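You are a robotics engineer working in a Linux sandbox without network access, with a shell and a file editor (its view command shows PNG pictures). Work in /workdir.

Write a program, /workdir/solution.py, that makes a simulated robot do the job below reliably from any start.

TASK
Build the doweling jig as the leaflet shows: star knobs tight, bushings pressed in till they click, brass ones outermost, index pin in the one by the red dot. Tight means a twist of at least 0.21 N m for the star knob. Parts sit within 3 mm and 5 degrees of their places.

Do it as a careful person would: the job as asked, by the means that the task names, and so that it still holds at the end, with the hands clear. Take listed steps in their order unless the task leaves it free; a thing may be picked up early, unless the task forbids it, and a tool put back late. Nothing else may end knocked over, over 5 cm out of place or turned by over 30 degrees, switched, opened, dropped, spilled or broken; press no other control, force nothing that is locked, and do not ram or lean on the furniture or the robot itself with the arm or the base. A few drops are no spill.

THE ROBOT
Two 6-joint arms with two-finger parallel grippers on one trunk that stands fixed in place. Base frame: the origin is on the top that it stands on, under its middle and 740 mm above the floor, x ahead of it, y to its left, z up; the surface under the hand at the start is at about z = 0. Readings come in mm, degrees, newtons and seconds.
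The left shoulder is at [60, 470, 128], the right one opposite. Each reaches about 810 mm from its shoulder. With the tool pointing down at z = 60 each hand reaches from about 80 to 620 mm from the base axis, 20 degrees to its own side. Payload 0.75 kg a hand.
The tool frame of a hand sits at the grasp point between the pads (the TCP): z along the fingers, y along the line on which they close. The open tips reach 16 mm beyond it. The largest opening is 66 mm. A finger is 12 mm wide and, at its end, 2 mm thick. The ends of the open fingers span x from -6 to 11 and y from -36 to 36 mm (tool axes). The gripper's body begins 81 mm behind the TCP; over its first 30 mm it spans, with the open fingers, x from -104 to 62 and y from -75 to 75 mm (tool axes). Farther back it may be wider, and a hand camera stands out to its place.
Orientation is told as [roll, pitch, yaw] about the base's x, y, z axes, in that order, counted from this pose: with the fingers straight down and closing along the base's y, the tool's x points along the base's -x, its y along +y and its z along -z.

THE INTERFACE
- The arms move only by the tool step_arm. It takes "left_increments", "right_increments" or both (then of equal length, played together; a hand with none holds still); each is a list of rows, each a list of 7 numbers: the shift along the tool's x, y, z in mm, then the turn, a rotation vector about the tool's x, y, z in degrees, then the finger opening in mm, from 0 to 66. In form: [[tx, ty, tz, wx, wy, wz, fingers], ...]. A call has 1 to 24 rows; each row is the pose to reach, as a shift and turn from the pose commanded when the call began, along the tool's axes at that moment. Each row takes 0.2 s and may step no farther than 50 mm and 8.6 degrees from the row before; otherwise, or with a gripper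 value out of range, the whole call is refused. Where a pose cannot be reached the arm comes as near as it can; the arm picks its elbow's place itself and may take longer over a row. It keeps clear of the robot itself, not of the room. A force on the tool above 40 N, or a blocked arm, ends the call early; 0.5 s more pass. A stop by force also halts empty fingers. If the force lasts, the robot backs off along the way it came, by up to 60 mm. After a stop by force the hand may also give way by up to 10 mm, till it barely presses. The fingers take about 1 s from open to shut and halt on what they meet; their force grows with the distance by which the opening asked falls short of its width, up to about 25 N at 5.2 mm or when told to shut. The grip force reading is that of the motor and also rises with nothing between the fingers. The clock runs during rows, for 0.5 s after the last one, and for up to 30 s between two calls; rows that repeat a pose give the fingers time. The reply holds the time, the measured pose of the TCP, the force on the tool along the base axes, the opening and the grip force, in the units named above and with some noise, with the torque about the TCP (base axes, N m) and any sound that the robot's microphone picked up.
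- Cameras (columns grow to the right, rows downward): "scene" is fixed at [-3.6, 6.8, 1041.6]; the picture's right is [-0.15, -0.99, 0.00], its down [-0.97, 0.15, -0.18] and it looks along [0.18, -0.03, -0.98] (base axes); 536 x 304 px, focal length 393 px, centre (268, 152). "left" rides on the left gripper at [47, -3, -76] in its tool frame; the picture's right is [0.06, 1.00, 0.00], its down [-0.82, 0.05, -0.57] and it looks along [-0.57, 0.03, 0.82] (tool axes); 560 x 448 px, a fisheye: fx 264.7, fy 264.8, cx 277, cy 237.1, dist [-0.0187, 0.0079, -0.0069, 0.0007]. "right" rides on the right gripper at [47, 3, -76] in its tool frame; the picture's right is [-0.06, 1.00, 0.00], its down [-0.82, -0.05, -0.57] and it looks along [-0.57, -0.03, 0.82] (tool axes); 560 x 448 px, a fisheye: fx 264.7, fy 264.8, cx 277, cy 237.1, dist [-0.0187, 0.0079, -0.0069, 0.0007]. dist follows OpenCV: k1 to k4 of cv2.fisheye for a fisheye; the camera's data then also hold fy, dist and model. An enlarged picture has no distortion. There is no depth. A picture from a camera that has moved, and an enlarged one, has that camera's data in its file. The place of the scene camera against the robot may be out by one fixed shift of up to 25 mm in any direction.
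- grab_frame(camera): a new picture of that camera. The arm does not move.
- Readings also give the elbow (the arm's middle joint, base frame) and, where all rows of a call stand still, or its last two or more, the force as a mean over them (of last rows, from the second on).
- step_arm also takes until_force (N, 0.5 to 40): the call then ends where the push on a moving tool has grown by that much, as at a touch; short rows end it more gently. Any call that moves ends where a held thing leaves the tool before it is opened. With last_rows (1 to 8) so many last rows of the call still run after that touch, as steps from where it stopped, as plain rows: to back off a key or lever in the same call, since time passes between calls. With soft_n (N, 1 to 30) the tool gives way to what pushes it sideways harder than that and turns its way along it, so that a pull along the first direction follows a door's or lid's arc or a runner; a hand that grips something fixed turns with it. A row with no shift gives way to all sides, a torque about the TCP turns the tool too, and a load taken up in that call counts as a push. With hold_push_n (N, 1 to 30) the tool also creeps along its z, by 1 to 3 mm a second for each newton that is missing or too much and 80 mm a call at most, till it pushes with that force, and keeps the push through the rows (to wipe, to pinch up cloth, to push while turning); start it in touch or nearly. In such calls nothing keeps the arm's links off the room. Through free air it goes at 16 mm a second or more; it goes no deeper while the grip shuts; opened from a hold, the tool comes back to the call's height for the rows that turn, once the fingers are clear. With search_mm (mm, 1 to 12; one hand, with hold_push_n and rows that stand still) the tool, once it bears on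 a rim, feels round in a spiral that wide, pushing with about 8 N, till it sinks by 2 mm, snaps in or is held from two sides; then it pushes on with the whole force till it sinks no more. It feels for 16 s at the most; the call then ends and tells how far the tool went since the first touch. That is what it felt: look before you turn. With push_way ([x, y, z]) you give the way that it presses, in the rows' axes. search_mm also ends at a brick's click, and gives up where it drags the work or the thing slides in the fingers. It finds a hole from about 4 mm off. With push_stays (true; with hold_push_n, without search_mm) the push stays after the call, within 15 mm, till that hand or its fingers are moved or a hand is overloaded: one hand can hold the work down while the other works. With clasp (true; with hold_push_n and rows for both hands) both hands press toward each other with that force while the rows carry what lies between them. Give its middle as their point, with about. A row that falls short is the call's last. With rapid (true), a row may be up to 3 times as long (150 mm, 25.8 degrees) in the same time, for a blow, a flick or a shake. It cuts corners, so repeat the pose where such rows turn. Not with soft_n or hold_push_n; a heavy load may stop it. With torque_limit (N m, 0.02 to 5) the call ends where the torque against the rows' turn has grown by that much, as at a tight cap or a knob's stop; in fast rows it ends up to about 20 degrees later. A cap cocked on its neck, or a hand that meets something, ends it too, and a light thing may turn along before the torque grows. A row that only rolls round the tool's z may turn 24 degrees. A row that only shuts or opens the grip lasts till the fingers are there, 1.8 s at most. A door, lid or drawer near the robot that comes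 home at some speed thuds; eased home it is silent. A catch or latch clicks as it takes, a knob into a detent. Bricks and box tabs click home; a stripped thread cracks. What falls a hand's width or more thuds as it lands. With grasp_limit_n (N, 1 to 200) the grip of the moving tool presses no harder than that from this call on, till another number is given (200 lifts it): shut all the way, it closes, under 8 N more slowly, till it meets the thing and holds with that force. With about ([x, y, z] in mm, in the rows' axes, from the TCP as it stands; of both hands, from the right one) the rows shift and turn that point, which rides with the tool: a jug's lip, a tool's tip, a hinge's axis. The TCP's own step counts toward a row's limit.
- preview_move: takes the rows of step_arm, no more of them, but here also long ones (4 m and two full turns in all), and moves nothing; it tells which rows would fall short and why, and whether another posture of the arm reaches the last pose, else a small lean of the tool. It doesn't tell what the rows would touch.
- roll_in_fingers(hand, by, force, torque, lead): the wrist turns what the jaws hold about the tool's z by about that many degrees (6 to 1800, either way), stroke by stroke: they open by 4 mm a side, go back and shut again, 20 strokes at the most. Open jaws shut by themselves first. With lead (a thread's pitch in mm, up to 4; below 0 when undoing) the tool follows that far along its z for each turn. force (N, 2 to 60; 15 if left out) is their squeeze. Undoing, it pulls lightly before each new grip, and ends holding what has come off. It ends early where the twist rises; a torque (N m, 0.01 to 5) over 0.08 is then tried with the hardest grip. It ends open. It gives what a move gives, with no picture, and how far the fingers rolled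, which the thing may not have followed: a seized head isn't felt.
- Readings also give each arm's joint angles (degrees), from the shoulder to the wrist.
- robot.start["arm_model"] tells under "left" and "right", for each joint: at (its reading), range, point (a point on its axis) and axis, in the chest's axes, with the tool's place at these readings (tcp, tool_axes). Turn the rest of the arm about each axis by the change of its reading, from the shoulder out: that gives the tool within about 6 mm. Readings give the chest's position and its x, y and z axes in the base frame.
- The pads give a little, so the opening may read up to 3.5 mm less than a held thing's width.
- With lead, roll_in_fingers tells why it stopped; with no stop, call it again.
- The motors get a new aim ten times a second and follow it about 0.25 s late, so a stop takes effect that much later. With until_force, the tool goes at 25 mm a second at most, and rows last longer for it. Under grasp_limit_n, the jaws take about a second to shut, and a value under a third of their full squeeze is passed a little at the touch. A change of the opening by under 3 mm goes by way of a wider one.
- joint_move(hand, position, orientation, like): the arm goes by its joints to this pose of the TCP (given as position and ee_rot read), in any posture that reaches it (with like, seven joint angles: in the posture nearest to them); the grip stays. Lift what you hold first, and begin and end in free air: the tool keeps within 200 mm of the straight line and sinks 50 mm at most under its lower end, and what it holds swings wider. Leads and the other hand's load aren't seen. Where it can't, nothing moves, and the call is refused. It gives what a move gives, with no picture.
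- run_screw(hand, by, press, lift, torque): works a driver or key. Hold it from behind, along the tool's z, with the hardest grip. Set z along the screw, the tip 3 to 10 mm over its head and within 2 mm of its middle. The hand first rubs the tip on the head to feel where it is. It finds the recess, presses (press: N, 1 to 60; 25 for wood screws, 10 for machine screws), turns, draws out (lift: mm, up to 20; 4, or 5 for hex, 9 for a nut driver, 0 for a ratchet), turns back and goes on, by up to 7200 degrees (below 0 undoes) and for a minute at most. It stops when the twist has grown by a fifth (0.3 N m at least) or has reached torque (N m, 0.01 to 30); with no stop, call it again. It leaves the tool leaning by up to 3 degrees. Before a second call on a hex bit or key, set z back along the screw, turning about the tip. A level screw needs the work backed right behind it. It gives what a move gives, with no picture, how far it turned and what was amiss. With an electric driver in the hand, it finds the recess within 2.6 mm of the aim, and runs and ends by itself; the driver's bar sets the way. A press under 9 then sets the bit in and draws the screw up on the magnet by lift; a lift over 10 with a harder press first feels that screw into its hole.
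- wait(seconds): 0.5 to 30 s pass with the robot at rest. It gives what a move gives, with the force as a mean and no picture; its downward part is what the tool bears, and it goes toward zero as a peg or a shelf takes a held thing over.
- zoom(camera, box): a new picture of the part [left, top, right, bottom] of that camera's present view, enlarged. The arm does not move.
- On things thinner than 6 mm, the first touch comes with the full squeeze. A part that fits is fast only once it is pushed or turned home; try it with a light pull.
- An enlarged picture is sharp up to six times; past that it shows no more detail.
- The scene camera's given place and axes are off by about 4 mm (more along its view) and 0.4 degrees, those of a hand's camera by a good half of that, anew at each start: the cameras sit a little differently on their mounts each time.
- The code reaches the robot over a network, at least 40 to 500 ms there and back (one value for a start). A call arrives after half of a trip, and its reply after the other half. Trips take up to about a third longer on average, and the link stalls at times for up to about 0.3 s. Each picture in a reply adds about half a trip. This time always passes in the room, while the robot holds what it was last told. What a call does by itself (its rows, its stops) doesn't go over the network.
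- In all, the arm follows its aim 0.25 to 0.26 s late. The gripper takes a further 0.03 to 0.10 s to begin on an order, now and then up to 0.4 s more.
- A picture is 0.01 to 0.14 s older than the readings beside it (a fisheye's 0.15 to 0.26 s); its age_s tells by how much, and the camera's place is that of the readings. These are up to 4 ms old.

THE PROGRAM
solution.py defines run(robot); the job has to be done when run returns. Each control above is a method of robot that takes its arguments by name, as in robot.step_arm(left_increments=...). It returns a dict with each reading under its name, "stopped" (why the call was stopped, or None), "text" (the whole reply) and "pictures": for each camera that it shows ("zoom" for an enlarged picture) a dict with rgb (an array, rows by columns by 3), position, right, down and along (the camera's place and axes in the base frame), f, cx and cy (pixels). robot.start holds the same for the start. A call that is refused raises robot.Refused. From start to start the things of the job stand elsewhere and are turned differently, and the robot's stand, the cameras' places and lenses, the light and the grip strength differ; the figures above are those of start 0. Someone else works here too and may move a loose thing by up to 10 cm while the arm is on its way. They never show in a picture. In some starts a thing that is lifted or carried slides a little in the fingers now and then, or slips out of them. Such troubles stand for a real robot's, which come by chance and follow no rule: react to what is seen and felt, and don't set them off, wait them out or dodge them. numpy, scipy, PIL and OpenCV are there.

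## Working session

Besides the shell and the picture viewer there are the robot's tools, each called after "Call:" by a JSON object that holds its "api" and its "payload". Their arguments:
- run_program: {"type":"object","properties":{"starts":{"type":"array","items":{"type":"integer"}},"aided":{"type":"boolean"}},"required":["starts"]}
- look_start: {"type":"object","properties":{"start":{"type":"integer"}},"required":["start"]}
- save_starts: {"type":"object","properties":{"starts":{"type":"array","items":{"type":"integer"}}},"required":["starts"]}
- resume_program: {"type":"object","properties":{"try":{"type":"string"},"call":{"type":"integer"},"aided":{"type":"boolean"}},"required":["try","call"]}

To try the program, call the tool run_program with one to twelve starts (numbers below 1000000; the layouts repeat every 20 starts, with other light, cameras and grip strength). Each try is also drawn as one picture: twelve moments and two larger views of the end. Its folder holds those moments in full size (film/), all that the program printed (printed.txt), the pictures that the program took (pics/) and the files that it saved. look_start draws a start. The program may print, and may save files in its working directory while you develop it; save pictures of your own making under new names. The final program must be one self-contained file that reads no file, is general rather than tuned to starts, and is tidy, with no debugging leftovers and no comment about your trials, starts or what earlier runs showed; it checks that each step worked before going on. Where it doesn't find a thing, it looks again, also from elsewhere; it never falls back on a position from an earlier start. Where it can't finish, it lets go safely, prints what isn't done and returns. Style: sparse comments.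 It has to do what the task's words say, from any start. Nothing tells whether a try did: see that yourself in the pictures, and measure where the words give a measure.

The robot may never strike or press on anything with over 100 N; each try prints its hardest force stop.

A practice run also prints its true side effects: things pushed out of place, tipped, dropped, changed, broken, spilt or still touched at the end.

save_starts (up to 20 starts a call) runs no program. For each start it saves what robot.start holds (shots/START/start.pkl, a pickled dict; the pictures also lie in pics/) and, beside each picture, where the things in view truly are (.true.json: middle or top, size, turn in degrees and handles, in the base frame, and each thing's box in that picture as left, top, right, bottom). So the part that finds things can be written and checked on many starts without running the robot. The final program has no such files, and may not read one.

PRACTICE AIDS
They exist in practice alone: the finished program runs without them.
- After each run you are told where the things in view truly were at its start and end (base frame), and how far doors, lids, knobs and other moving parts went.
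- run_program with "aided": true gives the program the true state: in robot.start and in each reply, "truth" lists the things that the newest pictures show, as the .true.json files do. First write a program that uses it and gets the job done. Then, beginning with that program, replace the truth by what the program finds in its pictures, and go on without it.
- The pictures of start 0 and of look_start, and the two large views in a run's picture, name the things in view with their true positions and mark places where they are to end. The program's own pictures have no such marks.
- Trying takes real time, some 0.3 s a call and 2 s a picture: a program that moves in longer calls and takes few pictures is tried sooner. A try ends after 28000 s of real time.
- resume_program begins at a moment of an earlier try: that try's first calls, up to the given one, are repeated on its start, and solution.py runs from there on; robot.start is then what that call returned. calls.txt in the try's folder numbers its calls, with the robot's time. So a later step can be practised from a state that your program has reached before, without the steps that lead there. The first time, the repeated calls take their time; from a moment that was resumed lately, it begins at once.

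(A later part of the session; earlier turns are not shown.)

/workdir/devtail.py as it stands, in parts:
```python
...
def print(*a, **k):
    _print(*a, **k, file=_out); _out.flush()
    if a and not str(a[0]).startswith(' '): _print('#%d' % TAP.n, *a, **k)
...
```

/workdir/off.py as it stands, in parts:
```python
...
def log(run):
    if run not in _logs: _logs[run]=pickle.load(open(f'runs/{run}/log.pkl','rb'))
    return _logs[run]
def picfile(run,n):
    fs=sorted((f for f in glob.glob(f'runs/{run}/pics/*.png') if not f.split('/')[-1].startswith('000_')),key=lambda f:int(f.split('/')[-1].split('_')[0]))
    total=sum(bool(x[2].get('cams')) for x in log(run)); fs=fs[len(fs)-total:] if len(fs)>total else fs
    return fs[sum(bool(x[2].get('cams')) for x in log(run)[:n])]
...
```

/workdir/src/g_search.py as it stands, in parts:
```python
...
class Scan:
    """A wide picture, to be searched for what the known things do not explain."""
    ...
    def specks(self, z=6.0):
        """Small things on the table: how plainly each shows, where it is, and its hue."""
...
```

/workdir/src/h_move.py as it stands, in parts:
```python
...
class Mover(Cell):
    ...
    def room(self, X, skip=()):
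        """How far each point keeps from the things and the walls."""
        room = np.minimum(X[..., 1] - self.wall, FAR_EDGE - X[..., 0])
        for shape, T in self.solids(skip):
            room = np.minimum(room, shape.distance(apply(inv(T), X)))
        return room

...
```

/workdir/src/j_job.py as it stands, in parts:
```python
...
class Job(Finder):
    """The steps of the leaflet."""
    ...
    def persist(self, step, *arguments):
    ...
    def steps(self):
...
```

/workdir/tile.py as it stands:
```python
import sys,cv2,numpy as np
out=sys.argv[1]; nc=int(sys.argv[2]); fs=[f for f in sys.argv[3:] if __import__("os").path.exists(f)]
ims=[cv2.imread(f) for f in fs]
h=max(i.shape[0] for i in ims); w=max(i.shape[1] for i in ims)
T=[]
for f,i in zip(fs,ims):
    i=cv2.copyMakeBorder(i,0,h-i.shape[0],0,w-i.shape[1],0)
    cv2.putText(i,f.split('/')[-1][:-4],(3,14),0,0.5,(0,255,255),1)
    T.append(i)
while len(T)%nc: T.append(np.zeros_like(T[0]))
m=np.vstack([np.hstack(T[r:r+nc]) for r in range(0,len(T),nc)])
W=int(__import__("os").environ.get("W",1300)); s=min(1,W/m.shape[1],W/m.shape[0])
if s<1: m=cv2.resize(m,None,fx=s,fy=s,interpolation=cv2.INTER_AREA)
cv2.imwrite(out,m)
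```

```bash
cd /workdir && cat src/g_search.py src/h_move.py src/i_find.py
```

```text
# ---------------------------------------------------------------- finding things

def ring(lx, ly, z, step):
    return Shape().box(lx, ly, z, z).edges(UP, step)[0][::2]


def grid(xs, ys, z):
    return np.stack(np.meshgrid(xs, ys, [z], indexing="ij"), -1)[:, :, 0]


def peaks(score, size, least, count):
    found = np.argwhere((score == ndimage.maximum_filter(score, size)) & (score > least))
    return sorted(map(tuple, found), key=lambda index: -score[index])[:count]


class Scan:
    """A wide picture, to be searched for what the known things do not explain."""

    def __init__(self, cell, view):
        self.cell, self.view = cell, view
        self.refresh()
        bright, yellow, red = view.colours()
        light = bright / np.median(bright[self.free > 0])
        paper = np.clip((light - 1) / 0.25, -1, 1) + np.clip(yellow / 0.03 + 1, -1, 1)
        self.features = {"shade": 0.5 * np.log(bright + 10), "yellow": 3 * yellow, "red": 3 * red, "paper": paper / 2,
                         "wood": np.clip(yellow / 0.06, -1, 1), "brown": np.clip(red / 0.08, -1, 1)}

    def refresh(self):
        view = self.view
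        self.camera = view.arm.camera(view.q).T
        uv = grid(np.arange(1, view.w, 4), np.arange(1, view.h, 4), 0)[..., :2].reshape(-1, 2)
        rays = view.rays(uv)
        sink = np.maximum(-rays @ self.camera[2, :3], 0.15)
        free = view.shows(uv, 6) & ~self.cell.screen(view, slack=-4)(rays * (self.camera[2, 3] / sink)[:, None])
        free = cv2.erode(free.reshape(-1, len(range(1, view.h, 4))).T.astype(np.float32), np.ones((2, 2)))
        self.free = cv2.resize(free, (view.w, view.h), interpolation=cv2.INTER_NEAREST)

    def at(self, X, names, reach):
        """These features at points of the room, and last whether the points are in sight."""
        image = np.dstack([self.features[name] * self.free for name in names] + [self.free]).astype(np.float32)
        near = np.linalg.norm((X - self.camera[:3, 3])[..., :2], axis=-1, keepdims=True) < reach
        return self.view.sample(image, self.view.project(apply(inv(self.camera), X))) * near

    def specks(self, z=6.0):
        """Small things on the table: how plainly each shows, where it is, and its hue."""
        xs, ys = (c + np.arange(-420, 421, 2.0) for c in self.camera[:2, 3])
        image, score = self.at(grid(xs, ys, z), ["shade", "yellow", "red"], 410), 0
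        for r in (3.5, 5.5, 8.0):
            inner, outer = cv2.GaussianBlur(image, (0, 0), 0.45 * r), cv2.GaussianBlur(image, (0, 0), 1.2)
            around = np.stack([np.roll(outer, np.rint((1.3 * r + 3) * np.array([np.cos(a), np.sin(a)])).astype(int),
                                       (0, 1)) for a in np.arange(12) * np.pi / 6])
            seen = around[..., 3] > 0.97
            contrast = np.sort(np.where(seen, np.linalg.norm((around - inner)[..., :3], axis=-1), 9), 0)[2]
            bare = np.where(seen, around[..., 1], 0).sum(0) < 0.03 * seen.sum(0)
            score = np.maximum(score, contrast * (inner[..., 3] > 0.97) * (seen.sum(0) > 7) * bare)
        eye, found = self.camera[:3, 3], []
        for i, j in peaks(score, 17, 0.15, 8):
            hue = "red" if image[i, j, 2] > 0.45 else "yellow" if image[i, j, 1] > 0.2 else "grey"
            ray = np.array([xs[i], ys[j], z]) - eye
            found.append((score[i, j], eye + ray * ((38 if hue == "red" else z) - eye[2]) / ray[2], hue))
        return found


def pooled(scans, X, name, reach):
    """A feature's mean over all scans that show the points, and whether any does."""
    total = sum(scan.at(X, [name], reach) for scan in scans)
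    return total / np.maximum(total[..., 1:], 1)


def hunt(scans, name, inside, outside, yaws, reach=520.0, span=((-60, 620), (-600, 600)), step=4.0):
    """The places, best first, where a feature is high at the inside points and low at the outside ones."""
    pad = int(np.linalg.norm(outside[:, :2], axis=1).max() / step) + 2
    xs, ys = (np.arange(lo - pad * step, hi + pad * step, step) for lo, hi in span)
    layers = {z: pooled(scans, grid(xs, ys, z), name, reach) for z in {*inside[:, 2], *outside[:, 2]}}
    n, m, scores = len(xs) - 2 * pad, len(ys) - 2 * pad, []
    for yaw in yaws:
        score = 0
        for sign, points in ((1, inside), (-1, outside)):
            cells = np.rint(points @ yawed(yaw).T / step).astype(int) + pad
            total = sum(layers[z][i:i + n, j:j + m] for z, (i, j, _) in zip(points[:, 2], cells)) / len(points)
            score = score + np.where(total[..., 1] > 0.65, sign * total[..., 0] / (0.3 + 0.7 * total[..., 1]), -9)
        scores.append(score)
    scores = np.array(scores)
    return [(scores[:, i, j].max(), flat(xs[i + pad], ys[j + pad], 0, yaws[scores[:, i, j].argmax()]))
            for i, j in peaks(scores.max(0), int(pad * 0.7) * 2 + 1, 0.6, 3)]


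def hunt_slabs(scans, name, lx, ly, top):
    inside = np.vstack([ring(lx - 10, ly - 10, z, lx / 8) for z in (0.2 * top, 0.8 * top)])
    outside = ring(lx + 12 + top, ly + 12 + top, top / 2, lx / 16)
    return hunt(scans, name, inside, outside, np.arange(0, 180, 4))


def hunt_leaflets(scans):
    sides = [(0, y, z) for z in (10, 70, 140) for y in (-1, 1)]
    inside = apply(SLOPE, [(0, y, z) for z in (6, 70, 140) for y in np.linspace(-203, 203, 9)])
    outside = np.vstack([[(-8, y, 0) for y in np.linspace(-200, 200, 14)],
                         *(apply(SLOPE, np.multiply(sides, [1, y, 1])) for y in (219, 235))])
    return hunt(scans, "paper", inside.round(), outside.round(), np.arange(-30, 31, 2), 700, ((280, 640), (-400, 900)))


# ---------------------------------------------------------------- moving about

CRUISE, FAR_EDGE = 84.0, 600.0
OPEN_SPOTS = list(product((210.0, 290.0), (0.0, -130.0, 130.0, -250.0, 250.0)))
LEANS = (0, 10, -10, 20, -20, 30, -30, 45, -45)
UNFIT = 90.0


class Mover(Cell):
    """Chooses poses and ways that keep the hands clear of things."""

    def room(self, X, skip=()):
        """How far each point keeps from the things and the walls."""
        room = np.minimum(X[..., 1] - self.wall, FAR_EDGE - X[..., 0])
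        for shape, T in self.solids(skip):
            room = np.minimum(room, shape.distance(apply(inv(T), X)))
        return room

    def costs(self, arm, poses, opening, skip=()):
        """How awkward these poses of the hand are; from UNFIT on they won't do."""
        hand = hand_cloud(opening)
        X = np.array([apply(T, hand) for T in poses])
        room = np.minimum(self.room(X, skip), 4 * X[..., 2] + 4).min(1)
        slack = np.array([arm.slack(T) for T in poses])
        roll = np.array([max(abs(arm.roll(T)), abs(arm.posture(T)[3])) for T in poses])
        lean = np.array([180 - tilt_of(T) for T in poses])
        return (2.5 * lack(room, 9) + 0.3 * lack(slack, 20) + 0.02 * roll + 0.5 * lean
                + 100 * ((room < 1) | (slack < 0) | (roll > 164) | (lean > 62)))

    def travel(self, arm, goal, opening=None):
        self.park(self.left if arm is self.right else self.right)
        self.cross(arm, goal, opening)

    def park(self, arm):
        if not arm.parked:
            self.cross(arm, facing([310, np.sign(arm.shoulder[1]) * 410, 215], 0))
        arm.parked = True

    def cross(self, arm, goal, opening=None):
        """Up, across and down to the goal."""
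        X, start, arm.parked = hand_cloud(max(arm.asked, opening or 0)), arm.T, False
        if arm.held:
            X = np.vstack([X, apply(arm.held.local, arm.held.shape.cloud())])
        a, b = (arm.eased(raised(T, lack(apply(T, X)[:, 2].min(), CRUISE))) for T in (start, goal))
        routes = [[start, goal]] * bool(apart(start, goal) < 70) + [[start, a, b, goal]]
        for spot in sorted(OPEN_SPOTS, key=lambda p: apart(flat(*p, 0), a) + apart(flat(*p, 0), b)):
            p = [*spot, max(a[2, 3], b[2, 3])]
            routes.append([start, a, *(facing(p, arm.bearing(p) + arm.roll(T)) for T in (a, b)), b, goal])
        best = None
        for route in routes:
            path = [start] + [arm.eased(T) for A, B in pairwise(route) for T in arm.line(A, B)[1:]]
            room = self.room(np.array([apply(T, X) for T in path]), [arm.held]).min(1)
            squeeze = lack(room.min(), min(room[0] - 2, room[-1] - 2, 12))
            if best is None or squeeze < best[0] - 1:
                best = squeeze, path
            if not squeeze:
                break
        arm.follow(best[1], opening=opening, rest=2)
        if np.linalg.norm(gap(arm.T, best[1][-1])[:3]) > 12:
            raise Trouble(f"the {arm.side} arm fell short of {goal[:3, 3].round()}")

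    def overlook(self, arm, X, z):
        """Takes the hand to about this height, where its camera sees the points well."""
        middle, poses, extra = X.mean(0), [], []
        inward = unit([250 - middle[0], 0.5 * arm.shoulder[1] - middle[1], 0])
        for shift, roll in product((0, 50, 110), range(-135, 136, 45)):
            p = np.array([*middle[:2], z]) + shift * inward
            heading = arm.bearing(p) + roll
            poses.append(arm.eased(facing(p + 20 * yawed(heading)[:, 0], heading)))
            seen = apply(inv(poses[-1]), X)
            shown = arm.fisheye.shows(arm.fisheye.project(apply(inv(arm.mount), seen)), 12)
            shown &= ~behind_fingers(arm.mount[:3, 3], seen, arm.opening if arm.held else OPEN)
            extra.append(0.15 * shift + 60 * (1 - shown.mean()) + 0.02 * abs(roll - arm.roll(arm.T)))
        costs = self.costs(arm, poses, OPEN, [arm.held]) + extra
        self.travel(arm, poses[costs.argmin()], None if arm.held else OPEN)

    def nearest_arm(self, p):
        holding = [arm for arm in self.arms if arm.held and np.linalg.norm((p - arm.shoulder)[:2]) < 640]
        return min(holding or self.arms, key=lambda arm: np.linalg.norm(p - arm.shoulder))

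    def best_turn(self, arm, part, grip, target):
        """The cost and the turn about its own axis with which a part, gripped so, is best set at the target."""
        turns = range(0, 360, part.kind.period if part.kind.big else 15)
        poses = [target @ flat(0, 0, part.kind.clearance(grip) + 0.5, deg) @ inv(grip) for deg in turns]
        costs = self.costs(arm, poses, part.kind.opening, [part])
        return costs.min(), turns[costs.argmin()]

    def best_grasp(self, part, target, leans=LEANS):
        """The arm and the grip that serve best to take a part to the target, or None."""
        kind, T, options = part.kind, part.T, []
        level = 0 if kind.period else np.arctan2(T[2, 1], T[2, 0]) / DEG
        for arm, lean in product(self.arms, leans):
            if np.linalg.norm((T[:3, 3] - arm.shoulder)[:2]) > 720 or any(cost < abs(lean) for cost, *_ in options):
                continue
            turns = level + np.arange(0, 360, min(kind.period, 180) or 15)
            grips = [kind.grip(lean) @ flat(0, 0, 0, -deg) for deg in turns]
            poses = [T @ inv(grip) for grip in grips]
            costs = self.costs(arm, poses, kind.opening, [part]) + [40 * abs(P[2, 1]) * (not kind.big) for P in poses]
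            for k in np.argsort(costs)[:1 + kind.big]:
                onward = self.best_turn(arm, part, grips[k], target)[0] if costs[k] < UNFIT else UNFIT
                if onward < UNFIT:
                    options.append((costs[k] + onward, arm, grips[k], turns[k]))
        return min(options, key=lambda option: option[0])[1:] if options else None


# ---------------------------------------------------------------- looking round

VANTAGES = [(300, 400, 105), (170, 130, 70), (330, 300, 20), (250, 130, -30), (60, 160, -80), (200, 200, -115)]
BENCH_X, BENCH_Y = np.arange(-100, 640, 4.0), np.arange(-620, 620, 4.0)


class Finder(Mover):
    """Finds the parts, and learns from them how the hands truly stand."""

    def __init__(self, robot):
        super().__init__(robot)
        self.block, self.fence, self.plate, self.stand, self.pin = map(self.add, (BLOCK, FENCE, PLATE, STAND, PIN))
        self.washers, self.knobs = [self.add(WASHER) for _ in range(2)], [self.add(KNOB) for _ in range(2)]
        self.steel = [self.add(BUSHING, "steel bushing") for _ in STEEL_X]
        self.brass = [self.add(BUSHING, "brass bushing") for _ in BRASS_X]
        self.clutter = np.zeros((len(BENCH_X), len(BENCH_Y)), bool)

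    @property
    def jig(self):
        """The part that shows where the jig is."""
        return self.plate if self.plate.known and self.plate.parent is self.fence else self.fence

    def vantage(self, arm, x, y, roll):
        side = np.sign(arm.shoulder[1])
        p = [x, side * y, 290]
        self.travel(arm, arm.eased(facing(p, arm.bearing(p) + side * roll)), None if arm.held else OPEN)
        return self.picture(arm)

    def survey(self):
        slabs, scans = (self.block, self.fence, self.plate), []
        for arm in (self.right, self.left):
            for vantage in VANTAGES:
                view = self.vantage(arm, *vantage)
                if vantage is VANTAGES[0]:
                    self.find_fingers(view)
                for part in slabs:
                    if part.known:
                        self.match(view, part, least=0.85, noise=ROUGH)
                scans.append(Scan(self, view))
                for part in slabs:
                    if not part.known:
                        self.spot_slab(scans[-1], part, 0.9, ROUGH)
        for scan, part in product(scans[::-1], slabs):
            if part.known:
                self.match(scan.view, part, least=0.85, noise=FAIR)
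        self.map_bench(scans)
        for part in slabs:
            if not part.known:
                self.find(part)
        self.find_washers(scans)
        self.find_bushings()
        self.find_loose(scans, [part for part in (*self.knobs, self.pin) if not part.known])

    def map_bench(self, scans):
        """Notes the leaflets, the wall and the wooden rests."""
        for scan in scans:
            scan.refresh()
        self.fixtures += [(LEAFLET, T) for score, T in hunt_leaflets(scans) if score > 0.8]
        for scan in scans:
            scan.refresh()
        ys = np.arange(-520, -900, -6.0)
        total = pooled(scans[:len(VANTAGES)], grid(np.arange(200, 520, 8.0), ys, 0), "wood", 600).sum(0)
        tone = total[:, 0] / (total[:, 1] + 1e-3)
        self.wall = min(self.wall, ys[np.argmax(tone > tone[0] / 2)] + 20)
        wood, seen = np.moveaxis(pooled(scans, grid(BENCH_X, BENCH_Y, 8), "wood", 330), 2, 0)
        self.clutter = ndimage.binary_opening((seen > 0.9) & (wood > np.median(wood[seen > 0.9]) + 0.5), np.ones((2, 2)))

    def spot_slab(self, scan, part, least, noise=EXACT):
        """Looks for the block, the fence or the plate in one wide picture."""
        face = self.jig if part is self.fence else part
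        kind, top, spread = face.kind, face.kind.height, doubt([50, 50, 0.2], [0.1, 0.1, 4])
        on_part = np.eye(4) if face is part else face.local
        if face is not part:
            top, least = FENCE_H + PLATE_H, least - 0.1
        elif kind is PLATE:
            top, spread = 21, doubt([50, 50, 4], [6, 2.5, 4])
        lx, ly = 2 * kind.shape.boxes[0][1][:2]
        for score, T in hunt_slabs([scan], "brown" if kind is PLATE else "wood", lx, ly, top):
            guesses = [raised(T, top) @ flat(0, 0, 0, deg) for deg in range(0, kind.period, 180) if score > 1.0]
            fits = [(self.trial(scan.view, kind, guess, spread, 8), guess) for guess in guesses]
            fit, guess = max(fits, key=lambda pair: pair[0].merit if pair[0] else 0, default=(None, None))
            if fit and fit.bears_out(least):
                part.put(None, guess @ inv(on_part), spread)
                self.take_in(scan.view, face, fit, noise)
                scan.refresh()
                return True
        return False

    def adopt(self, view, part, parent, guesses, spread, least):
        """Takes the part to be at the best of these poses on its parent, if the picture bears that out."""
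        frames = [parent.frame() @ T if parent else Frame(T) for T in guesses]
        fits = [self.trial(view, part.kind, frame, spread) for frame in frames]
        fit, guess = max(zip(fits, guesses), key=lambda pair: pair[0].merit if pair[0] else 0)
        if fit and fit.bears_out(least) and self.room(apply(view.arm.camera(view.q).T @ fit.T, -2 * UP), [parent]) > 0:
            part.put(parent, guess, spread)
            self.take_in(view, part, fit)
        return part.known

    def tint(self, view, T, radii):
        """Yellowness and redness on rings round a part's top."""
        X = [r * yawed(deg)[0] for r in radii for deg in range(0, 360, 15)]
        uv = view.project(apply(inv(view.arm.camera(view.q).T) @ T, X))
        return view.sample(np.dstack(view.colours()[1:]), uv[None])[0].T

    def find_washers(self, scans):
        for _, T in hunt_slabs(scans, "wood", 90, 40, STAND.height):
            guess = raised(T, STAND.height)
            arm, X = self.nearest_arm(T[:3, 3]), apply(guess, 1.3 * STAND.shape.cloud())
            self.overlook(arm, X, 150)
            view = self.picture(arm, X)
            if self.adopt(view, self.stand, None, [guess], doubt([8, 8, 0.3], [0.1, 0.1, 5]), 0.6):
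                for washer, x in zip(self.washers, PEGS_X):
                    self.adopt(view, washer, self.stand, [pose([x, 0, PEG_TOP - STAND.height])], doubt([1, 1, 0.5], 1), 0.5)
                return

    def find_bushings(self):
        """Sorts the bushings in the block by colour. Glare bleaches brass, so it may take several views."""
        arm, bushings = self.nearest_arm(self.block.T[:3, 3]), self.steel + self.brass
        seats, play = [pose([x, y, HEAD_H]) for x, y in POCKETS], doubt([0.5, 0.5, 0.3], 1)
        quality, top, whole = np.zeros((3, len(seats)))
        for shift in (0, -60, 60):
            self.overlook(arm, self.block.cloud() + shift * self.block.T[:3, 0], 190)
            self.sight(arm, self.block)
            view = self.picture(arm, self.block.cloud())
            self.match(view, self.block)
            for k, seat in enumerate(seats):
                head = pose([*seat[:2, 3], PIN_HEAD_H - 2])
                if np.median(self.tint(view, self.block.T @ head, [3])[1]) > 0.15:
                    if not self.pin.known:
                        self.adopt(view, self.pin, self.block, [head], doubt([0.7, 0.7, 1], 1.5), 0.4)
                    continue
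                fit = self.trial(view, BUSHING, self.block.frame() @ seat, play, skip=bushings)
                if fit and fit.count > 25 and fit.quality > 0.4:
                    quality[k] = max(quality[k], fit.quality)
                    top[k] = max(top[k], np.median(self.tint(view, self.block.T @ seat, [6.3])[0]))
                    whole[k] = max(whole[k], np.percentile(self.tint(view, self.block.T @ seat, [3, 4.5, 6, 7.5])[0], 80))
            filled = sorted(np.argsort(-quality)[:len(bushings)], key=lambda k: top[k] + whole[k])
            print("   pockets", quality.round(2).tolist(), top.round(2).tolist(), whole.round(2).tolist())
            if quality[filled].min() > 0.55 and np.diff((top + whole)[filled])[len(self.steel) - 1] > 0.2:
                break
        for part, k in zip(bushings, filled):
            if quality[k]:
                part.put(self.block, seats[k], play)

    def find_loose(self, scans, parts):
        """Looks closely at the specks in these scans till the parts are found."""
        for scan in scans:
            scan.refresh()
        tried, clutter = [], ndimage.binary_dilation(self.clutter, iterations=3)
        for _, p, hue in sorted((speck for scan in scans for speck in scan.specks()), key=lambda speck: -speck[0]):
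            wanted = [part for part in parts if not part.known and (part.kind is PIN) == (hue == "red")
                      and (hue != "yellow" or part in self.brass)]
            arm = self.nearest_arm(p)
            if (not wanted or abs(p[1]) > 560 or p[0] > 560 or np.linalg.norm((p - arm.shoulder)[:2]) > 660 or self.room(p) < 3
                    or clutter[tuple(np.rint((p[:2] - [BENCH_X[0], BENCH_Y[0]]) / 4).astype(int).clip(0))]
                    or any(np.linalg.norm((p - other)[:2]) < 25 for other in tried) or len(tried) > 3 + len(parts)):
                continue
            tried.append(p)
            kind = wanted[0].kind
            self.overlook(arm, ball(p, 30), 150)
            guesses = [flat(*p[:2], kind.height, deg) for deg in range(0, kind.period or 1, 20)]
            self.adopt(self.picture(arm, ball(p, 42)), wanted[0], None, guesses, doubt([9, 9, 0.3], [0.5, 0.5, 7]), 0.55)

    def find(self, part):
        """Looks for a lost part where it was last, then from all round."""
        for attempt in range(len(VANTAGES) + 1):
            p = np.array([250.0, 0, 0]) if part.last is None else part.last[:3, 3]
            arm = self.nearest_arm(p)
            if attempt:
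                view = self.vantage(arm, *VANTAGES[attempt - 1])
            else:
                self.overlook(arm, ball(p * [1, 1, 0], 120), 270)
                view = self.picture(arm)
            if part.kind.big:
                self.spot_slab(Scan(self, view), part, 0.8)
            else:
                self.find_loose([Scan(self, view)], [part])
            if part.known:
                return
        raise Trouble(f"the {part.name} is nowhere to be seen")

    def sight(self, arm, part, upset=NUDGED):
        """Makes sure that a part is where it is thought to be, and measures it."""
        view = self.picture(arm, None if part.kind.big else np.vstack([ball(p, 9) for p in part.cloud()]))
        if not self.match(view, part, upset):
            (part.root if part.kind.big else part).lose()
            raise Trouble(f"the {part.name} is not where it was")
        return view
```

```bash
cd /workdir && cat off.py; head -70 runs/016_start69/detail.txt; echo; head -60 runs/016_start61/detail.txt
```

```text
"""offline: load a checkpoint and pictures of a run"""
import pickle,sys,glob,os
_src=''.join(open(f).read() for f in sorted(glob.glob('/workdir/src/[a-z]_*.py')))
exec(_src)
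np.set_printoptions(suppress=True,linewidth=200,precision=2)
class Fake:
    Refused=ValueError
    def grab_frame(s,camera): return s.reply
    def zoom(s,camera,box): return s.reply
FAKE=Fake()
class Unpick(pickle.Unpickler):
    def persistent_load(s,p): return FAKE if p=='robot' else globals()[p[6:]] if p[:5]=='class' else globals()[p[6:]].shape
def ck(run,tag): return Unpick(open(f'runs/{run}/ck_{tag}.pkl','rb')).load()[1]
_logs={}
def log(run):
    if run not in _logs: _logs[run]=pickle.load(open(f'runs/{run}/log.pkl','rb'))
    return _logs[run]
def picfile(run,n):
    fs=sorted((f for f in glob.glob(f'runs/{run}/pics/*.png') if not f.split('/')[-1].startswith('000_')),key=lambda f:int(f.split('/')[-1].split('_')[0]))
    total=sum(bool(x[2].get('cams')) for x in log(run)); fs=fs[len(fs)-total:] if len(fs)>total else fs
    return fs[sum(bool(x[2].get('cams')) for x in log(run)[:n])]
def pic(job,run,n,base=0):
    L=log(run); name,k,e=L[n-base]; last=next(x[2] for x in L[n-base::-1] if 'left_position' in x[2])
    for arm in job.arms: arm.read(last)
    (c,cam),=e['cams'].items(); f=picfile(run,n-base)
    FAKE.reply={'pictures':{x:dict(cam,rgb=cv2.imread(f)[:,:,::-1]) for x in ('left','right','zoom')}}
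    return job.picture(job.left if k['camera']=='left' else job.right)
def overlay(v,fits,k=1):
    im=cv2.resize(v.rgb,None,fx=k,fy=k,interpolation=cv2.INTER_CUBIC)[:,:,::-1].copy()
    for f in fits:
        if f is None or not f.count: continue
        for u,m in zip(v.project(apply(f.T,f.X)),f.met):
            cv2.circle(im,tuple(int(x) for x in np.round(((u+.5)*k-.5)*16)),14,(0,255,0) if m>.5 else (0,0,255),-1,cv2.LINE_AA,4)
    return im
def sheet(ims,nc,out='view/a.png',maxw=1300):
    h=max(i.shape[0] for i in ims); w=max(i.shape[1] for i in ims)
    ims=[cv2.copyMakeBorder(i,0,h-i.shape[0],0,w-i.shape[1],0) for i in ims]
    while len(ims)%nc: ims.append(ims[0]*0)
    m=np.vstack([np.hstack(ims[i:i+nc]) for i in range(0,len(ims),nc)]); s=min(1,maxw/m.shape[1],maxw/m.shape[0])
    cv2.imwrite(out,cv2.resize(m,None,fx=s,fy=s,interpolation=cv2.INTER_AREA))
def info(f): return 'none' if f is None else 'q%.2f n%d s%.0f'%(f.quality,f.count,f.surprise)
 == step 0 survey call 0 t 0
  #5 trial bushing block q0.90 n52 s11
  #5 trial fence q0.93 n75 s1
  #7 match fence ok  q0.93 n78 s2 [-11.2  -6.1  -2. ]
  #7 trial bushing block q1.00 n86 s0
  #9 match bushing block ok  q1.00 n59 s0 [ 0.6 -0.2 -0.1]
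  #9 match fence ok  q0.93 n98 s0 [ 0.2 -0.1  0.3]
  #11 match fence ok  q1.00 n22 s1 [-0.6 -0.5 -0.8]
  #13 match bushing block ok  q1.00 n53 s1 [0.7 0.  0.4]
  #13 match fence ok  q0.88 n88 s0 [ 0.2 -0.2 -0.1]
  #17 trial plate q0.68 n168 s3
  #17 trial plate q0.99 n168 s3
  #19 match fence ok  q0.97 n49 s2 [20.   3.7 -0.7]
  #19 match plate ok  q0.98 n43 s0 [-0.1  1.4  0.6]
  #21 match bushing block ok  q0.88 n18 s0 [-1.2 -0.   0.3]
  #21 match fence ok  q1.00 n78 s0 [-0.1  0.  -0.2]
  #21 match plate ok  q1.00 n151 s0 [ 0.1 -0.1  0.1]
  #23 match bushing block ok  q0.90 n62 s2 [-0.   0.7  0.9]
  #23 match fence ok  q0.98 n97 s2 [ 0.1  0.3 -0.3]
  #27 match fence ok  q0.99 n74 s6 [-0.1 -0.4 -0.1]
  #27 match plate ok  q0.97 n86 s0 [0.5 0.2 0.4]
  #27 match fence ok  q0.99 n74 s3 [ 0.6  0.  -0.1]
  #27 match plate ok  q0.97 n86 s0 [0.4 0.2 0.4]
  #23 match bushing block ok  q0.87 n62 s3 [-0.7  0.1 -0.2]
  #23 match fence ok  q0.99 n97 s1 [-0.4  0.2 -0. ]
  #21 match bushing block ok  q0.87 n18 s0 [ 0.1 -0.   0.1]
  #21 match fence ok  q1.00 n78 s0 [-0.1 -0.1 -0.1]
  #21 match plate ok  q1.00 n151 s0 [ 0.1 -0.3 -0.1]
  #19 match fence ok  q0.97 n49 s1 [ 0.5 -0.7  0. ]
  #19 match plate ok  q0.98 n43 s0 [-0.3  0.1  0. ]
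  #17 match plate ok  q0.99 n168 s1 [-0.2  0.2 -0.1]
  #13 match bushing block ok  q1.00 n53 s0 [ 0.6 -0.1  0.2]
  #13 match fence BAD q0.85 n88 s0 [0. 0. 0.]
  #11 match fence ok  q1.00 n22 s1 [-0.6 -0.1 -0.3]
  #9 match bushing block ok  q1.00 n59 s1 [ 0.4 -0.1  0. ]
  #9 match fence ok  q0.91 n98 s0 [0.  0.3 0.1]
  #9 match plate ok  q0.99 n50 s8 [ 0.2 -0.2 -4.6]
  #7 match bushing block ok  q1.00 n86 s1 [-0.6  0.1  0.1]
  #7 match fence ok  q0.91 n81 s1 [-0.2 -0.  -0.3]
  #5 match bushing block ok  q0.89 n54 s1 [ 0.2 -0.2  0.5]
  #5 match fence ok  q0.93 n75 s1 [-0.  -0.1  0.3]
  #5 match plate ok  q0.96 n25 s1 [-0.  -0.1 -0.8]
  #3 match bushing block BAD q0.80 n47 s1 [0. 0. 0.]
  #29 trial washer stand q1.00 n127 s3
  #29 trial washer q0.76 n75 s4
  #29 trial washer q0.86 n79 s0
  #33 match bushing block ok  q1.00 n96 s3 [ 0.2  0.7 -0.7]
  #34 match bushing block ok  q1.00 n120 s0 [-0.  0. -0.]
  #34 trial bushing q0.29 n43 s10
  #34 trial bushing q0.89 n44 s0
  #34 trial index pin q0.66 n27 s0
  #34 trial bushing q0.71 n42 s0
  #34 trial bushing q0.79 n44 s0
  #34 trial bushing q0.75 n44 s0
  #34 trial bushing q0.70 n43 s0
  #34 trial bushing q0.81 n43 s1
   pockets [0.0, 0.89, 0.0, 0.71, 0.79, 0.75, 0.7, 0.81] [0.0, 0.01, 0.0, 0.0, 0.02, 0.01, 0.28, 0.0] [0.0, 0.07, 0.0, 0.02, 0.12, 0.33, 0.43, 0.07]
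  #36 match bushing block ok  q1.00 n80 s1 [ 0.4 -0.1  0.2]
  #37 match bushing block ok  q1.00 n68 s1 [0.1 0.1 0. ]
  #37 trial bushing q0.27 n39 s0
  #37 trial bushing q0.71 n38 s0
  #37 trial bushing q0.64 n39 s0
  #37 trial bushing q0.86 n37 s2
  #37 trial bushing q0.74 n39 s0
  #37 trial bushing q0.76 n16 s0
  #37 trial bushing q0.81 n36 s1
   pockets [0.0, 0.89, 0.0, 0.71, 0.86, 0.75, 0.7, 0.81] [0.0, 0.01, 0.0, 0.0, 0.02, 0.19, 0.28, 0.0] [0.0, 0.07, 0.0, 0.02, 0.12, 0.41, 0.43, 0.07]
  #39 trial star knob q0.88 n135 s5
  #39 trial star knob q0.86 n136 s20
  #39 trial star knob q0.86 n136 s4

 == step 0 survey call 0 t 0
  #5 trial bushing block q0.96 n52 s8
  #5 trial fence q0.97 n63 s5
  #7 match bushing block ok  q1.00 n66 s3 [ 4.5  8.4 -2.2]
  #7 match fence BAD q0.64 n67 s1 [0. 0. 0.]
  #9 match bushing block ok  q1.00 n49 s1 [-0.8 -0.5 -0.2]
  #9 match fence ok  q0.99 n93 s2 [-0.4  0.  -1.8]
  #11 match fence ok  q0.97 n67 s12 [-0.9 -0.2  0.2]
  #13 match bushing block ok  q0.92 n63 s2 [ 0.8 -0.9  1. ]
  #13 match fence ok  q0.89 n95 s2 [ 0.   0.  -1.4]
  #19 match bushing block ok  q0.92 n43 s3 [-25.2  -6.7  10.3]
  #19 match fence ok  q0.90 n101 s1 [ 1.9 -1.8 -1.5]
  #19 trial plate q0.65 n108 s3
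  #19 trial plate q0.79 n111 s4
  #21 match bushing block ok  q0.95 n32 s2 [ 0.4 -2.3  6.6]
  #21 match fence ok  q0.87 n57 s1 [-0.9  0.5  1.2]
  #23 match bushing block ok  q0.96 n63 s2 [0.9 0.9 1.2]
  #23 match fence ok  q0.98 n101 s1 [0.9 0.3 0.3]
  #25 match fence ok  q0.97 n63 s3 [ 1.8 -0.   2. ]
  #27 match bushing block BAD q0.84 n12 s1 [0. 0. 0.]
  #27 match fence BAD q0.84 n98 s0 [0. 0. 0.]
  #27 trial plate q0.61 n107 s2
  #27 trial plate q0.83 n106 s2
  #27 match bushing block BAD q0.68 n12 s1 [0. 0. 0.]
  #27 match fence BAD q0.84 n98 s0 [0. 0. 0.]
  #25 match fence ok  q0.97 n63 s1 [0.8 0.1 1.2]
  #23 match bushing block ok  q0.96 n63 s2 [-0.6  0.8  0.1]
  #23 match fence ok  q0.98 n101 s1 [ 0.  -0.4  0.1]
  #21 match bushing block ok  q0.92 n32 s1 [ 0.7 -0.1  0.7]
  #21 match fence ok  q0.87 n57 s1 [-0.6 -0.2  0.2]
  #19 match bushing block ok  q0.92 n43 s2 [-0.7  0.3 -1.2]
  #19 match fence ok  q0.88 n101 s3 [ 0.5 -0.6 -0.6]
  #13 match bushing block ok  q0.92 n63 s2 [ 0.6 -1.1  0.8]
  #13 match fence ok  q0.88 n95 s3 [ 0.1  0.9 -0.4]
  #11 match fence BAD q0.79 n67 s1 [0. 0. 0.]
  #9 match bushing block ok  q1.00 n49 s1 [ 0.2 -0.4  0.2]
  #9 match fence ok  q0.99 n93 s1 [-0.2  0.4 -0.3]
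  #7 match bushing block ok  q1.00 n66 s0 [ 0.1 -0.1  0.1]
  #7 match fence BAD q0.66 n66 s1 [0. 0. 0.]
  #5 match bushing block ok  q0.96 n52 s2 [-0.  -0.4  0.6]
  #5 match fence ok  q0.97 n66 s2 [-0.1  0.4  0.3]
  #3 match bushing block ok  q1.00 n41 s1 [-0.3  0.4  0.6]
Trying again: the plate is nowhere to be seen.
  #49 match bushing block ok  q1.00 n37 s1 [-0.1  0.1  0.4]
  #51 match bushing block ok  q0.98 n58 s2 [0.  0.  0.2]
  #51 match fence ok  q0.97 n69 s4 [-0.3  0.2  0.4]
  #53 match bushing block ok  q1.00 n66 s0 [ 0.  -0.1 -0. ]
  #53 match fence BAD q0.73 n64 s0 [0. 0. 0.]
  #55 match bushing block ok  q1.00 n51 s0 [-0.1 -0.   0. ]
  #55 match fence ok  q0.99 n92 s0 [-0.   0.  -0.1]
  #57 match fence BAD q0.79 n67 s1 [0. 0. 0.]
  #59 match bushing block ok  q0.92 n64 s0 [-0. -0.  0.]
  #59 match fence ok  q0.85 n95 s1 [-0.1  0.  -0.2]
  #63 trial plate q0.54 n157 s4
  #63 trial plate q0.82 n157 s4
  #65 match bushing block ok  q0.95 n35 s0 [-0.3 -0.  -0. ]
  #65 match fence ok  q0.94 n96 s1 [ 0.1 -0.2 -0.2]
  #65 trial plate q0.71 n108 s2
  #65 trial plate q0.76 n111 s3
  #67 match bushing block ok  q0.98 n34 s1 [ 0.3 -0.   0. ]
```

```bash
cd /workdir && cat jl.py; python jl.py 016_start69 0 42 | cut -c1-220
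```

```text
import pickle,sys,numpy as np
np.set_printoptions(suppress=True,linewidth=200,precision=2)
run,a,b=sys.argv[1],int(sys.argv[2]),int(sys.argv[3]); base=int(sys.argv[4]) if sys.argv[4:] else 0
L=pickle.load(open(f'runs/{run}/log.pkl','rb')); prev={}
for i,(n,k,e) in enumerate(L):
    i+=base
    if 'left_position' not in e: continue
    if a<=i<=b and n=='step_arm':
        s='left' if 'left_increments' in k else 'right'; r=k[s+'_increments']
        q=np.array(e[s+'_joint angles'])[[0,1,3,4,5,6]]
        print(i,s[0],len(r),'cmd',np.array(r[-1]).round(1),'q',q,'p',e[s+'_position'],'F',e[s+'_contact_force'],'Mz',e[s+'_moment'][2],'w',e[s+'_gripper_width'],(e['stopped'] or '')[:40])
1 l 15 cmd [ 41.8 358.3   8.   -0.2  -0.5  -0.3  66. ] q [ 14.  -19.4 112.3  -0.1  87.   13.9] p [309.2, 408.4, 215.4] F [9.9, -2.9, 2.1] Mz 0.05 w 66.0 
2 r 17 cmd [  96.1 -101.4  -66.4   -0.5   -0.2   89.1   66. ] q [ 16.4 -19.6  98.4   0.2 101.1 105.1] p [299.7, -399.2, 289.1] F [8.4, 2.1, 4.9] Mz 0.03 w 66.0 
4 r 18 cmd [ 273.8 -122.6   -2.2    0.     0.8  -91.4   66. ] q [ 71.7   0.9  77.2   0.3 102.1  69.8] p [171.6, -130.8, 289.5] F [-3.3, -10.3, -8.7] Mz -0.04 w 66.0 
6 r 11 cmd [-155.  -182.9   -4.     2.    -1.2   -9.6   66. ] q [ 32.3  -6.9  85.6  -1.7 101.6  19.9] p [330.4, -305.7, 291.7] F [-8.6, -3.5, -8.0] Mz -0.01 w 66.0 
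8 r 16 cmd [ 42.2 181.3  -6.3   0.1  -0.1 -80.8  66. ] q [ 60.6   7.3  68.5  -1.8 105.3 -32.3] p [253.7, -138.1, 291.7] F [-6.2, -11.4, -9.9] Mz 0.01 w 66.0 
10 r 16 cmd [ 22.6 188.4  -5.7   1.3  -0.9 -79.4  66. ] q [ 90.1  -8.8  87.5  -2.1 102.  -82.2] p [66.9, -165.2, 292.4] F [-0.3, 5.0, -0.2] Mz 0.0 w 66.0 
12 r 9 cmd [141.3  19.5   6.   -1.4  -0.6  -7.4  66. ] q [  62.5   -9.8   88.7   -1.7  102.4 -117.6] p [202.5, -208.8, 292.1] F [-2.0, -4.9, -3.9] Mz -0.02 w 66.0 
14 r 17 cmd [ 49.9 108.   41.4  -4.    0.1  88.8  66. ] q [ 40.1 -17.9 103.7  -2.1  98.4 -51.1] p [254.9, -314.9, 254.6] F [7.4, 6.4, 5.8] Mz -0.01 w 66.0 
15 r 17 cmd [100.3 -52.7  46.7  -0.5  -1.9  88.6  66. ] q [ 13.5 -19.8 112.4  -2.   88.3  11.3] p [305.3, -417.7, 217.1] F [0.2, 0.1, 5.2] Mz -0.02 w 66.0 
16 l 17 cmd [  5.3 -11.1 -76.6   0.4   0.1 -88.8  66. ] q [ 15.9 -19.3  97.9   0.1 101.3 104.7] p [301.6, 400.8, 290.5] F [-6.7, 2.0, -7.2] Mz -0.01 w 66.0 
18 l 17 cmd [274.3 131.2   0.3  -1.2   2.5  91.1  66. ] q [ 71.9   1.1  77.1   1.8 102.2  70.1] p [165.0, 128.1, 288.6] F [-4.1, 10.3, -8.6] Mz 0.04 w 66.0 
20 l 11 cmd [-161.   180.2   -5.8   -2.    -2.    10.7   66. ] q [ 32.4  -6.   85.6  -0.9 101.5  19.1] p [331.3, 301.7, 287.3] F [-6.8, 3.9, -4.6] Mz -0.02 w 66.0 
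22 l 16 cmd [  41.7 -185.2   -3.     0.2   -0.3   78.9   66. ] q [ 61.    7.6  69.1  -1.  103.9 -30.9] p [251.4, 131.8, 286.7] F [-6.5, 12.1, -9.9] Mz -0.01 w 66.0 
24 l 16 cmd [  28.1 -190.1   -3.6   -0.8   -0.6   79.2   66. ] q [ 90.1  -8.4  87.9  -0.9 101.1 -80.7] p [62.5, 162.1, 288.6] F [0.0, -9.7, 4.9] Mz 0.02 w 66.0 
26 l 9 cmd [144.7 -13.7   2.9   0.6   0.1   7.4  66. ] q [  63.    -9.2   88.8   -1.1  101.1 -115.9] p [200.6, 201.6, 288.2] F [-3.9, 7.6, -6.9] Mz 0.03 w 66.0 
28 l 9 cmd [-25.3 -74.2 140.1   0.4  -0.4 -33.   66. ] q [ 59.6 -22.2 127.5  -0.7  75.9 -86.2] p [176.9, 275.1, 149.8] F [3.9, -7.5, 2.8] Mz -0.07 w 66.0 
30 l 15 cmd [ 94.8 -16.9 -33.9   0.2   0.6 -72.3  66. ] q [ 35.6 -24.4 122.6  -0.9  82.9 -37.9] p [243.4, 342.2, 183.0] F [-5.6, 3.5, -6.0] Mz -0.01 w 66.0 
31 l 15 cmd [ 46.6  83.1 -30.6   0.1   0.1 -72.4  66. ] q [ 14.2 -18.7 111.8  -0.9  87.7  13.2] p [309.6, 409.8, 215.4] F [-7.0, 1.0, -6.2] Mz -0.06 w 66.0 
32 r 10 cmd [-89.  175.5  12.5   0.2  -1.3 -36.6  66. ] q [35.7  8.3 86.5 -1.9 86.3 -2.5] p [386.3, -243.2, 191.5] F [-9.3, -7.5, -4.1] Mz -0.05 w 66.0 
35 r 6 cmd [ 38.  -53.   -1.7  -0.   -0.5   8.4  66. ] q [27.5  3.4 92.7 -2.  84.9 -2.7] p [393.5, -304.2, 192.5] F [12.3, 6.7, 3.8] Mz -0.03 w 66.0 
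38 r 13 cmd [ 43.6 318.5  32.5  -0.2  -0.8 -45.4  66. ] q [72.6 16.5 82.7 -1.7 81.9 -2.7] p [195.5, -56.9, 150.9] F [-4.7, -13.4, -4.4] Mz 0.0 w 66.0 
40 r 17 cmd [-72.2 -81.7   1.6   0.3   0.1  78.   66. ] q [64.3 36.  51.1 -1.9 94.3 66.2] p [290.9, -4.9, 151.1] F [-2.6, -3.9, 0.6] Mz 0.04 w 66.0 
41 r 17 cmd [367.3 -10.1 -10.8  -1.3  -0.2 -23.6  66. ] q [93.3 23.1 72.3 -1.9 85.7 85.1] p [39.6, -3.1, 152.7] F [1.0, -15.5, -4.8] Mz 0.07 w 66.0 
```

```bash
cd /workdir && cat > replay.py <<'EOF'
"""offline replay of a run's replies: job=replay(run,n) runs the job till call n"""
from off import *
import builtins
class End(BaseException): pass
class Rep:
    Refused=ValueError
    def __init__(s,run,until):
        s.run,s.until,s.n,s.L=run,until,0,log(run)
        e=dict(s.L[0][2]); 
        e['pictures']={c:dict(p,rgb=cv2.imread(f'runs/{run}/pics/000_{c}.png')[:,:,::-1]) for c,p in e['cams0'].items()}
        s.start=e
    def __getattr__(s,name):
        def f(**k):
            s.n+=1
            if s.n>s.until or s.n>=len(s.L): raise End
            nm,kk,e=s.L[s.n]
            if nm!=name: print('diverged at',s.n,nm,name); raise End
            e=dict(e); e['pictures']={c:dict(p,rgb=cv2.imread(picfile(s.run,s.n))[:,:,::-1]) for c,p in e['cams'].items()}
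            return e
        return f
def replay(run,until,hook=None):
    r=Rep(run,until); job=Job(r); job.scans=[]
    _i=Scan.__init__
    def i(s,c,v): _i(s,c,v); v.n=r.n; job.scans.append(s)
    Scan.__init__=i
    try:
        for st in job.steps(): job.persist(*st[1:])
    except End: pass
    Scan.__init__=_i
    return job
EOF
cat > t1.py <<'EOF'
from replay import *
for run in ('016_start69','016_start65','016_start76'):
    job=replay(run,28)
    sp=sorted(((s,p,h,sc.view.n) for sc in job.scans for s,p,h in sc.specks()),key=lambda x:-x[0])
    print(run)
    for s,p,h,n in sp[:22]: print('%.2f'%s,p.round(),h,n,'room %.0f'%job.room(p))
EOF
python t1.py; ls runs/016_start61/pics | head -30
```

```text
016_start69
0.53 [  95. -215.    6.] grey 3 room 149
0.53 [  93. -193.    6.] grey 23 room 166
0.45 [188. -69.   6.] grey 7 room 121
0.44 [345. 689.   6.] yellow 21 room 135
0.42 [188. 736.   6.] yellow 17 room 187
0.42 [240. 264.   6.] yellow 17 room 140
0.41 [313. 261.   6.] yellow 23 room 115
0.41 [238. 390.   6.] yellow 17 room 18
0.39 [246. 263.   6.] yellow 27 room 139
0.38 [199. 243.   6.] yellow 23 room 141
0.37 [  90. -199.    6.] grey 19 room 165
0.37 [240. 393.   6.] yellow 19 room 15
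0.36 [201. 247.   6.] yellow 21 room 144
0.35 [193. 252.   6.] yellow 5 room 147
0.35 [239. 391.   6.] yellow 21 room 16
0.34 [  86. -209.    6.] grey 25 room 154
0.33 [200. 243.   6.] yellow 27 room 141
0.33 [192. 243.   6.] yellow 19 room 145
0.33 [317. 681.   6.] grey 21 room 163
0.33 [264. 682.   6.] grey 17 room 186
0.32 [183. -63.   6.] grey 23 room 123
0.32 [184. -63.   6.] grey 27 room 122
016_start65
1.42 [ 320. -204.   38.] red 9 room 55
1.29 [ 319. -203.   38.] red 13 room 54
1.27 [ 322. -205.   38.] red 5 room 56
1.13 [ 320. -206.   38.] red 7 room 55
0.49 [306. 685.   6.] yellow 21 room 126
0.45 [264. 258.   6.] yellow 23 room 33
0.44 [252. 257.   6.] yellow 27 room 22
0.39 [138. 241.   6.] yellow 27 room 35
0.39 [145. 713.   6.] yellow 17 room 150
0.37 [138. 244.   6.] yellow 23 room 34
0.37 [139. 313.   6.] yellow 17 room 45
0.37 [   5. -196.    6.] grey 25 room 148
0.36 [  12. -196.    6.] grey 9 room 149
0.35 [259. 263.   6.] yellow 17 room 27
0.35 [188. 390.   6.] yellow 19 room 19
0.35 [ 102. -125.    6.] grey 27 room 69
0.33 [   7. -197.    6.] grey 13 room 149
0.33 [ 104. -126.    6.] grey 23 room 67
0.32 [ 107. -126.    6.] grey 25 room 64
0.32 [160. 242.   6.] yellow 19 room 18
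0.32 [132. 231.   6.] grey 5 room 46
0.31 [139. 273.   6.] yellow 17 room 34
016_start76
0.48 [175. -94.   6.] grey 7 room 71
0.44 [ 130. -179.    6.] grey 27 room 127
0.42 [343. 694.   6.] yellow 21 room 133
0.41 [ 128. -190.    6.] grey 23 room 131
0.40 [240. 261.   6.] yellow 27 room 64
0.39 [184. 732.   6.] yellow 17 room 182
0.36 [ 128. -190.    6.] grey 19 room 131
0.36 [172. -85.   6.] grey 27 room 74
0.34 [268. 256.   6.] yellow 23 room 76
0.34 [188. 251.   6.] yellow 5 room 56
0.33 [ 129. -192.    6.] grey 25 room 130
0.33 [194. 242.   6.] yellow 19 room 45
0.33 [276. 263.   6.] yellow 27 room 86
0.33 [194. 244.   6.] yellow 23 room 47
0.33 [172. -84.   6.] grey 23 room 74
0.33 [171. -84.   6.] grey 25 room 75
0.32 [202. 243.   6.] yellow 27 room 43
0.31 [ 605. -208.    6.] grey 7 room -5
0.31 [172. -86.   6.] grey 19 room 74
0.30 [315. 684.   6.] grey 21 room 161
0.30 [174. -95.   6.] grey 13 room 72
0.29 [312. 262.   6.] yellow 23 room 114
000_left.json
000_left.png
000_right.json
000_right.png
000_scene.json
000_scene.png
004_right.json
004_right.png
006_right.json
006_right.png
009_right.json
009_right.png
012_right.json
012_right.png
014_right.json
014_right.png
017_right.json
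017_right.png
022_left.json
022_left.png
025_left.json
025_left.png
027_left.json
027_left.png
030_left.json
030_left.png
032_left.json
032_left.png
035_left.json
035_left.png
```

```bash
cd /workdir && grep -n "trial plate" runs/016_start61/detail.txt | head -12; grep -n "trial plate" runs/016_start67/detail.txt | head -20; sed -n '/pockets/,$p' runs/016_start72/detail.txt | head -40; W=1300 python tile.py view/a.png 3 runs/016_start61/fit0019.jpg runs/016_start61/fit0027.jpg runs/016_start61/fit0063.jpg runs/016_start61/pics/022_left.png runs/016_start67/pics/022_left.png runs/016_start67/pics/027_left.png
```

```text
13:  #19 trial plate q0.65 n108 s3
14:  #19 trial plate q0.79 n111 s4
22:  #27 trial plate q0.61 n107 s2
23:  #27 trial plate q0.83 n106 s2
54:  #63 trial plate q0.54 n157 s4
55:  #63 trial plate q0.82 n157 s4
58:  #65 trial plate q0.71 n108 s2
59:  #65 trial plate q0.76 n111 s3
67:  #73 trial plate q0.63 n106 s2
68:  #73 trial plate q0.88 n106 s2
99:  #109 trial plate q0.55 n162 s5
100:  #109 trial plate q0.83 n157 s3
10:  #17 trial plate q0.81 n138 s3
11:  #17 trial plate q0.66 n124 s2
15:  #21 trial plate q0.77 n146 s4
16:  #21 trial plate q0.69 n146 s4
53:  #63 trial plate q0.95 n141 s4
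54:  #63 trial plate q0.59 n143 s2
   pockets [0.0, 0.72, 0.0, 0.86, 0.82, 0.91, 0.88, 0.79] [0.0, 0.03, 0.0, 0.0, 0.04, 0.0, 0.2, 0.0] [0.0, 0.1, 0.0, 0.04, 0.13, 0.32, 0.4, 0.06]
  #36 match bushing block ok  q1.00 n78 s2 [ 0.5 -0.2  0.3]
  #37 match bushing block ok  q1.00 n62 s1 [0.1 0.1 0.1]
  #37 trial bushing q0.45 n39 s1
  #37 trial bushing q0.84 n37 s0
  #37 trial bushing q0.42 n39 s1
  #37 trial bushing q0.80 n39 s0
  #37 trial bushing q0.84 n32 s0
  #37 trial bushing q0.89 n38 s0
  #37 trial bushing none
  #37 trial bushing q0.80 n35 s0
   pockets [0.45, 0.84, 0.42, 0.86, 0.84, 0.91, 0.88, 0.8] [0.1, 0.03, 0.07, 0.0, 0.04, 0.0, 0.2, 0.0] [0.1, 0.1, 0.16, 0.04, 0.13, 0.35, 0.4, 0.07]
  #39 match bushing block ok  q1.00 n92 s0 [-0.  -0.2 -0.1]
  #40 match bushing block ok  q1.00 n78 s0 [-0.  0.  0.]
  #40 trial bushing q0.39 n36 s0
  #40 trial bushing q0.79 n37 s0
  #40 trial bushing q0.34 n39 s0
  #40 trial bushing q0.82 n39 s0
  #40 trial bushing q0.85 n39 s0
  #40 trial bushing q0.95 n39 s0
  #40 trial bushing q0.85 n39 s0
  #40 trial bushing q0.82 n38 s0
   pockets [0.45, 0.84, 0.42, 0.86, 0.85, 0.95, 0.88, 0.82] [0.1, 0.03, 0.07, 0.03, 0.04, 0.23, 0.38, 0.0] [0.1, 0.1, 0.16, 0.1, 0.13, 0.35, 0.4, 0.07]
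  #42 trial star knob q0.20 n157 s1
  #42 trial star knob q0.24 n146 s6
  #42 trial star knob q0.21 n153 s6
  #44 trial star knob q0.22 n160 s3
  #44 trial star knob q0.25 n159 s3
  #44 trial star knob q0.17 n196 s3
  #46 trial star knob q0.33 n184 s18
  #46 trial star knob q0.31 n187 s16
  #46 trial star knob q0.28 n184 s10
  #48 trial star knob q0.18 n151 s4
  #48 trial star knob q0.19 n154 s6
  #48 trial star knob q0.28 n155 s7
  #50 trial star knob q0.23 n206 s1
  #50 trial star knob q0.25 n206 s2
  #50 trial star knob q0.25 n208 s4
  #53 trial star knob q0.21 n128 s5
  #53 trial star knob q0.21 n130 s6
```

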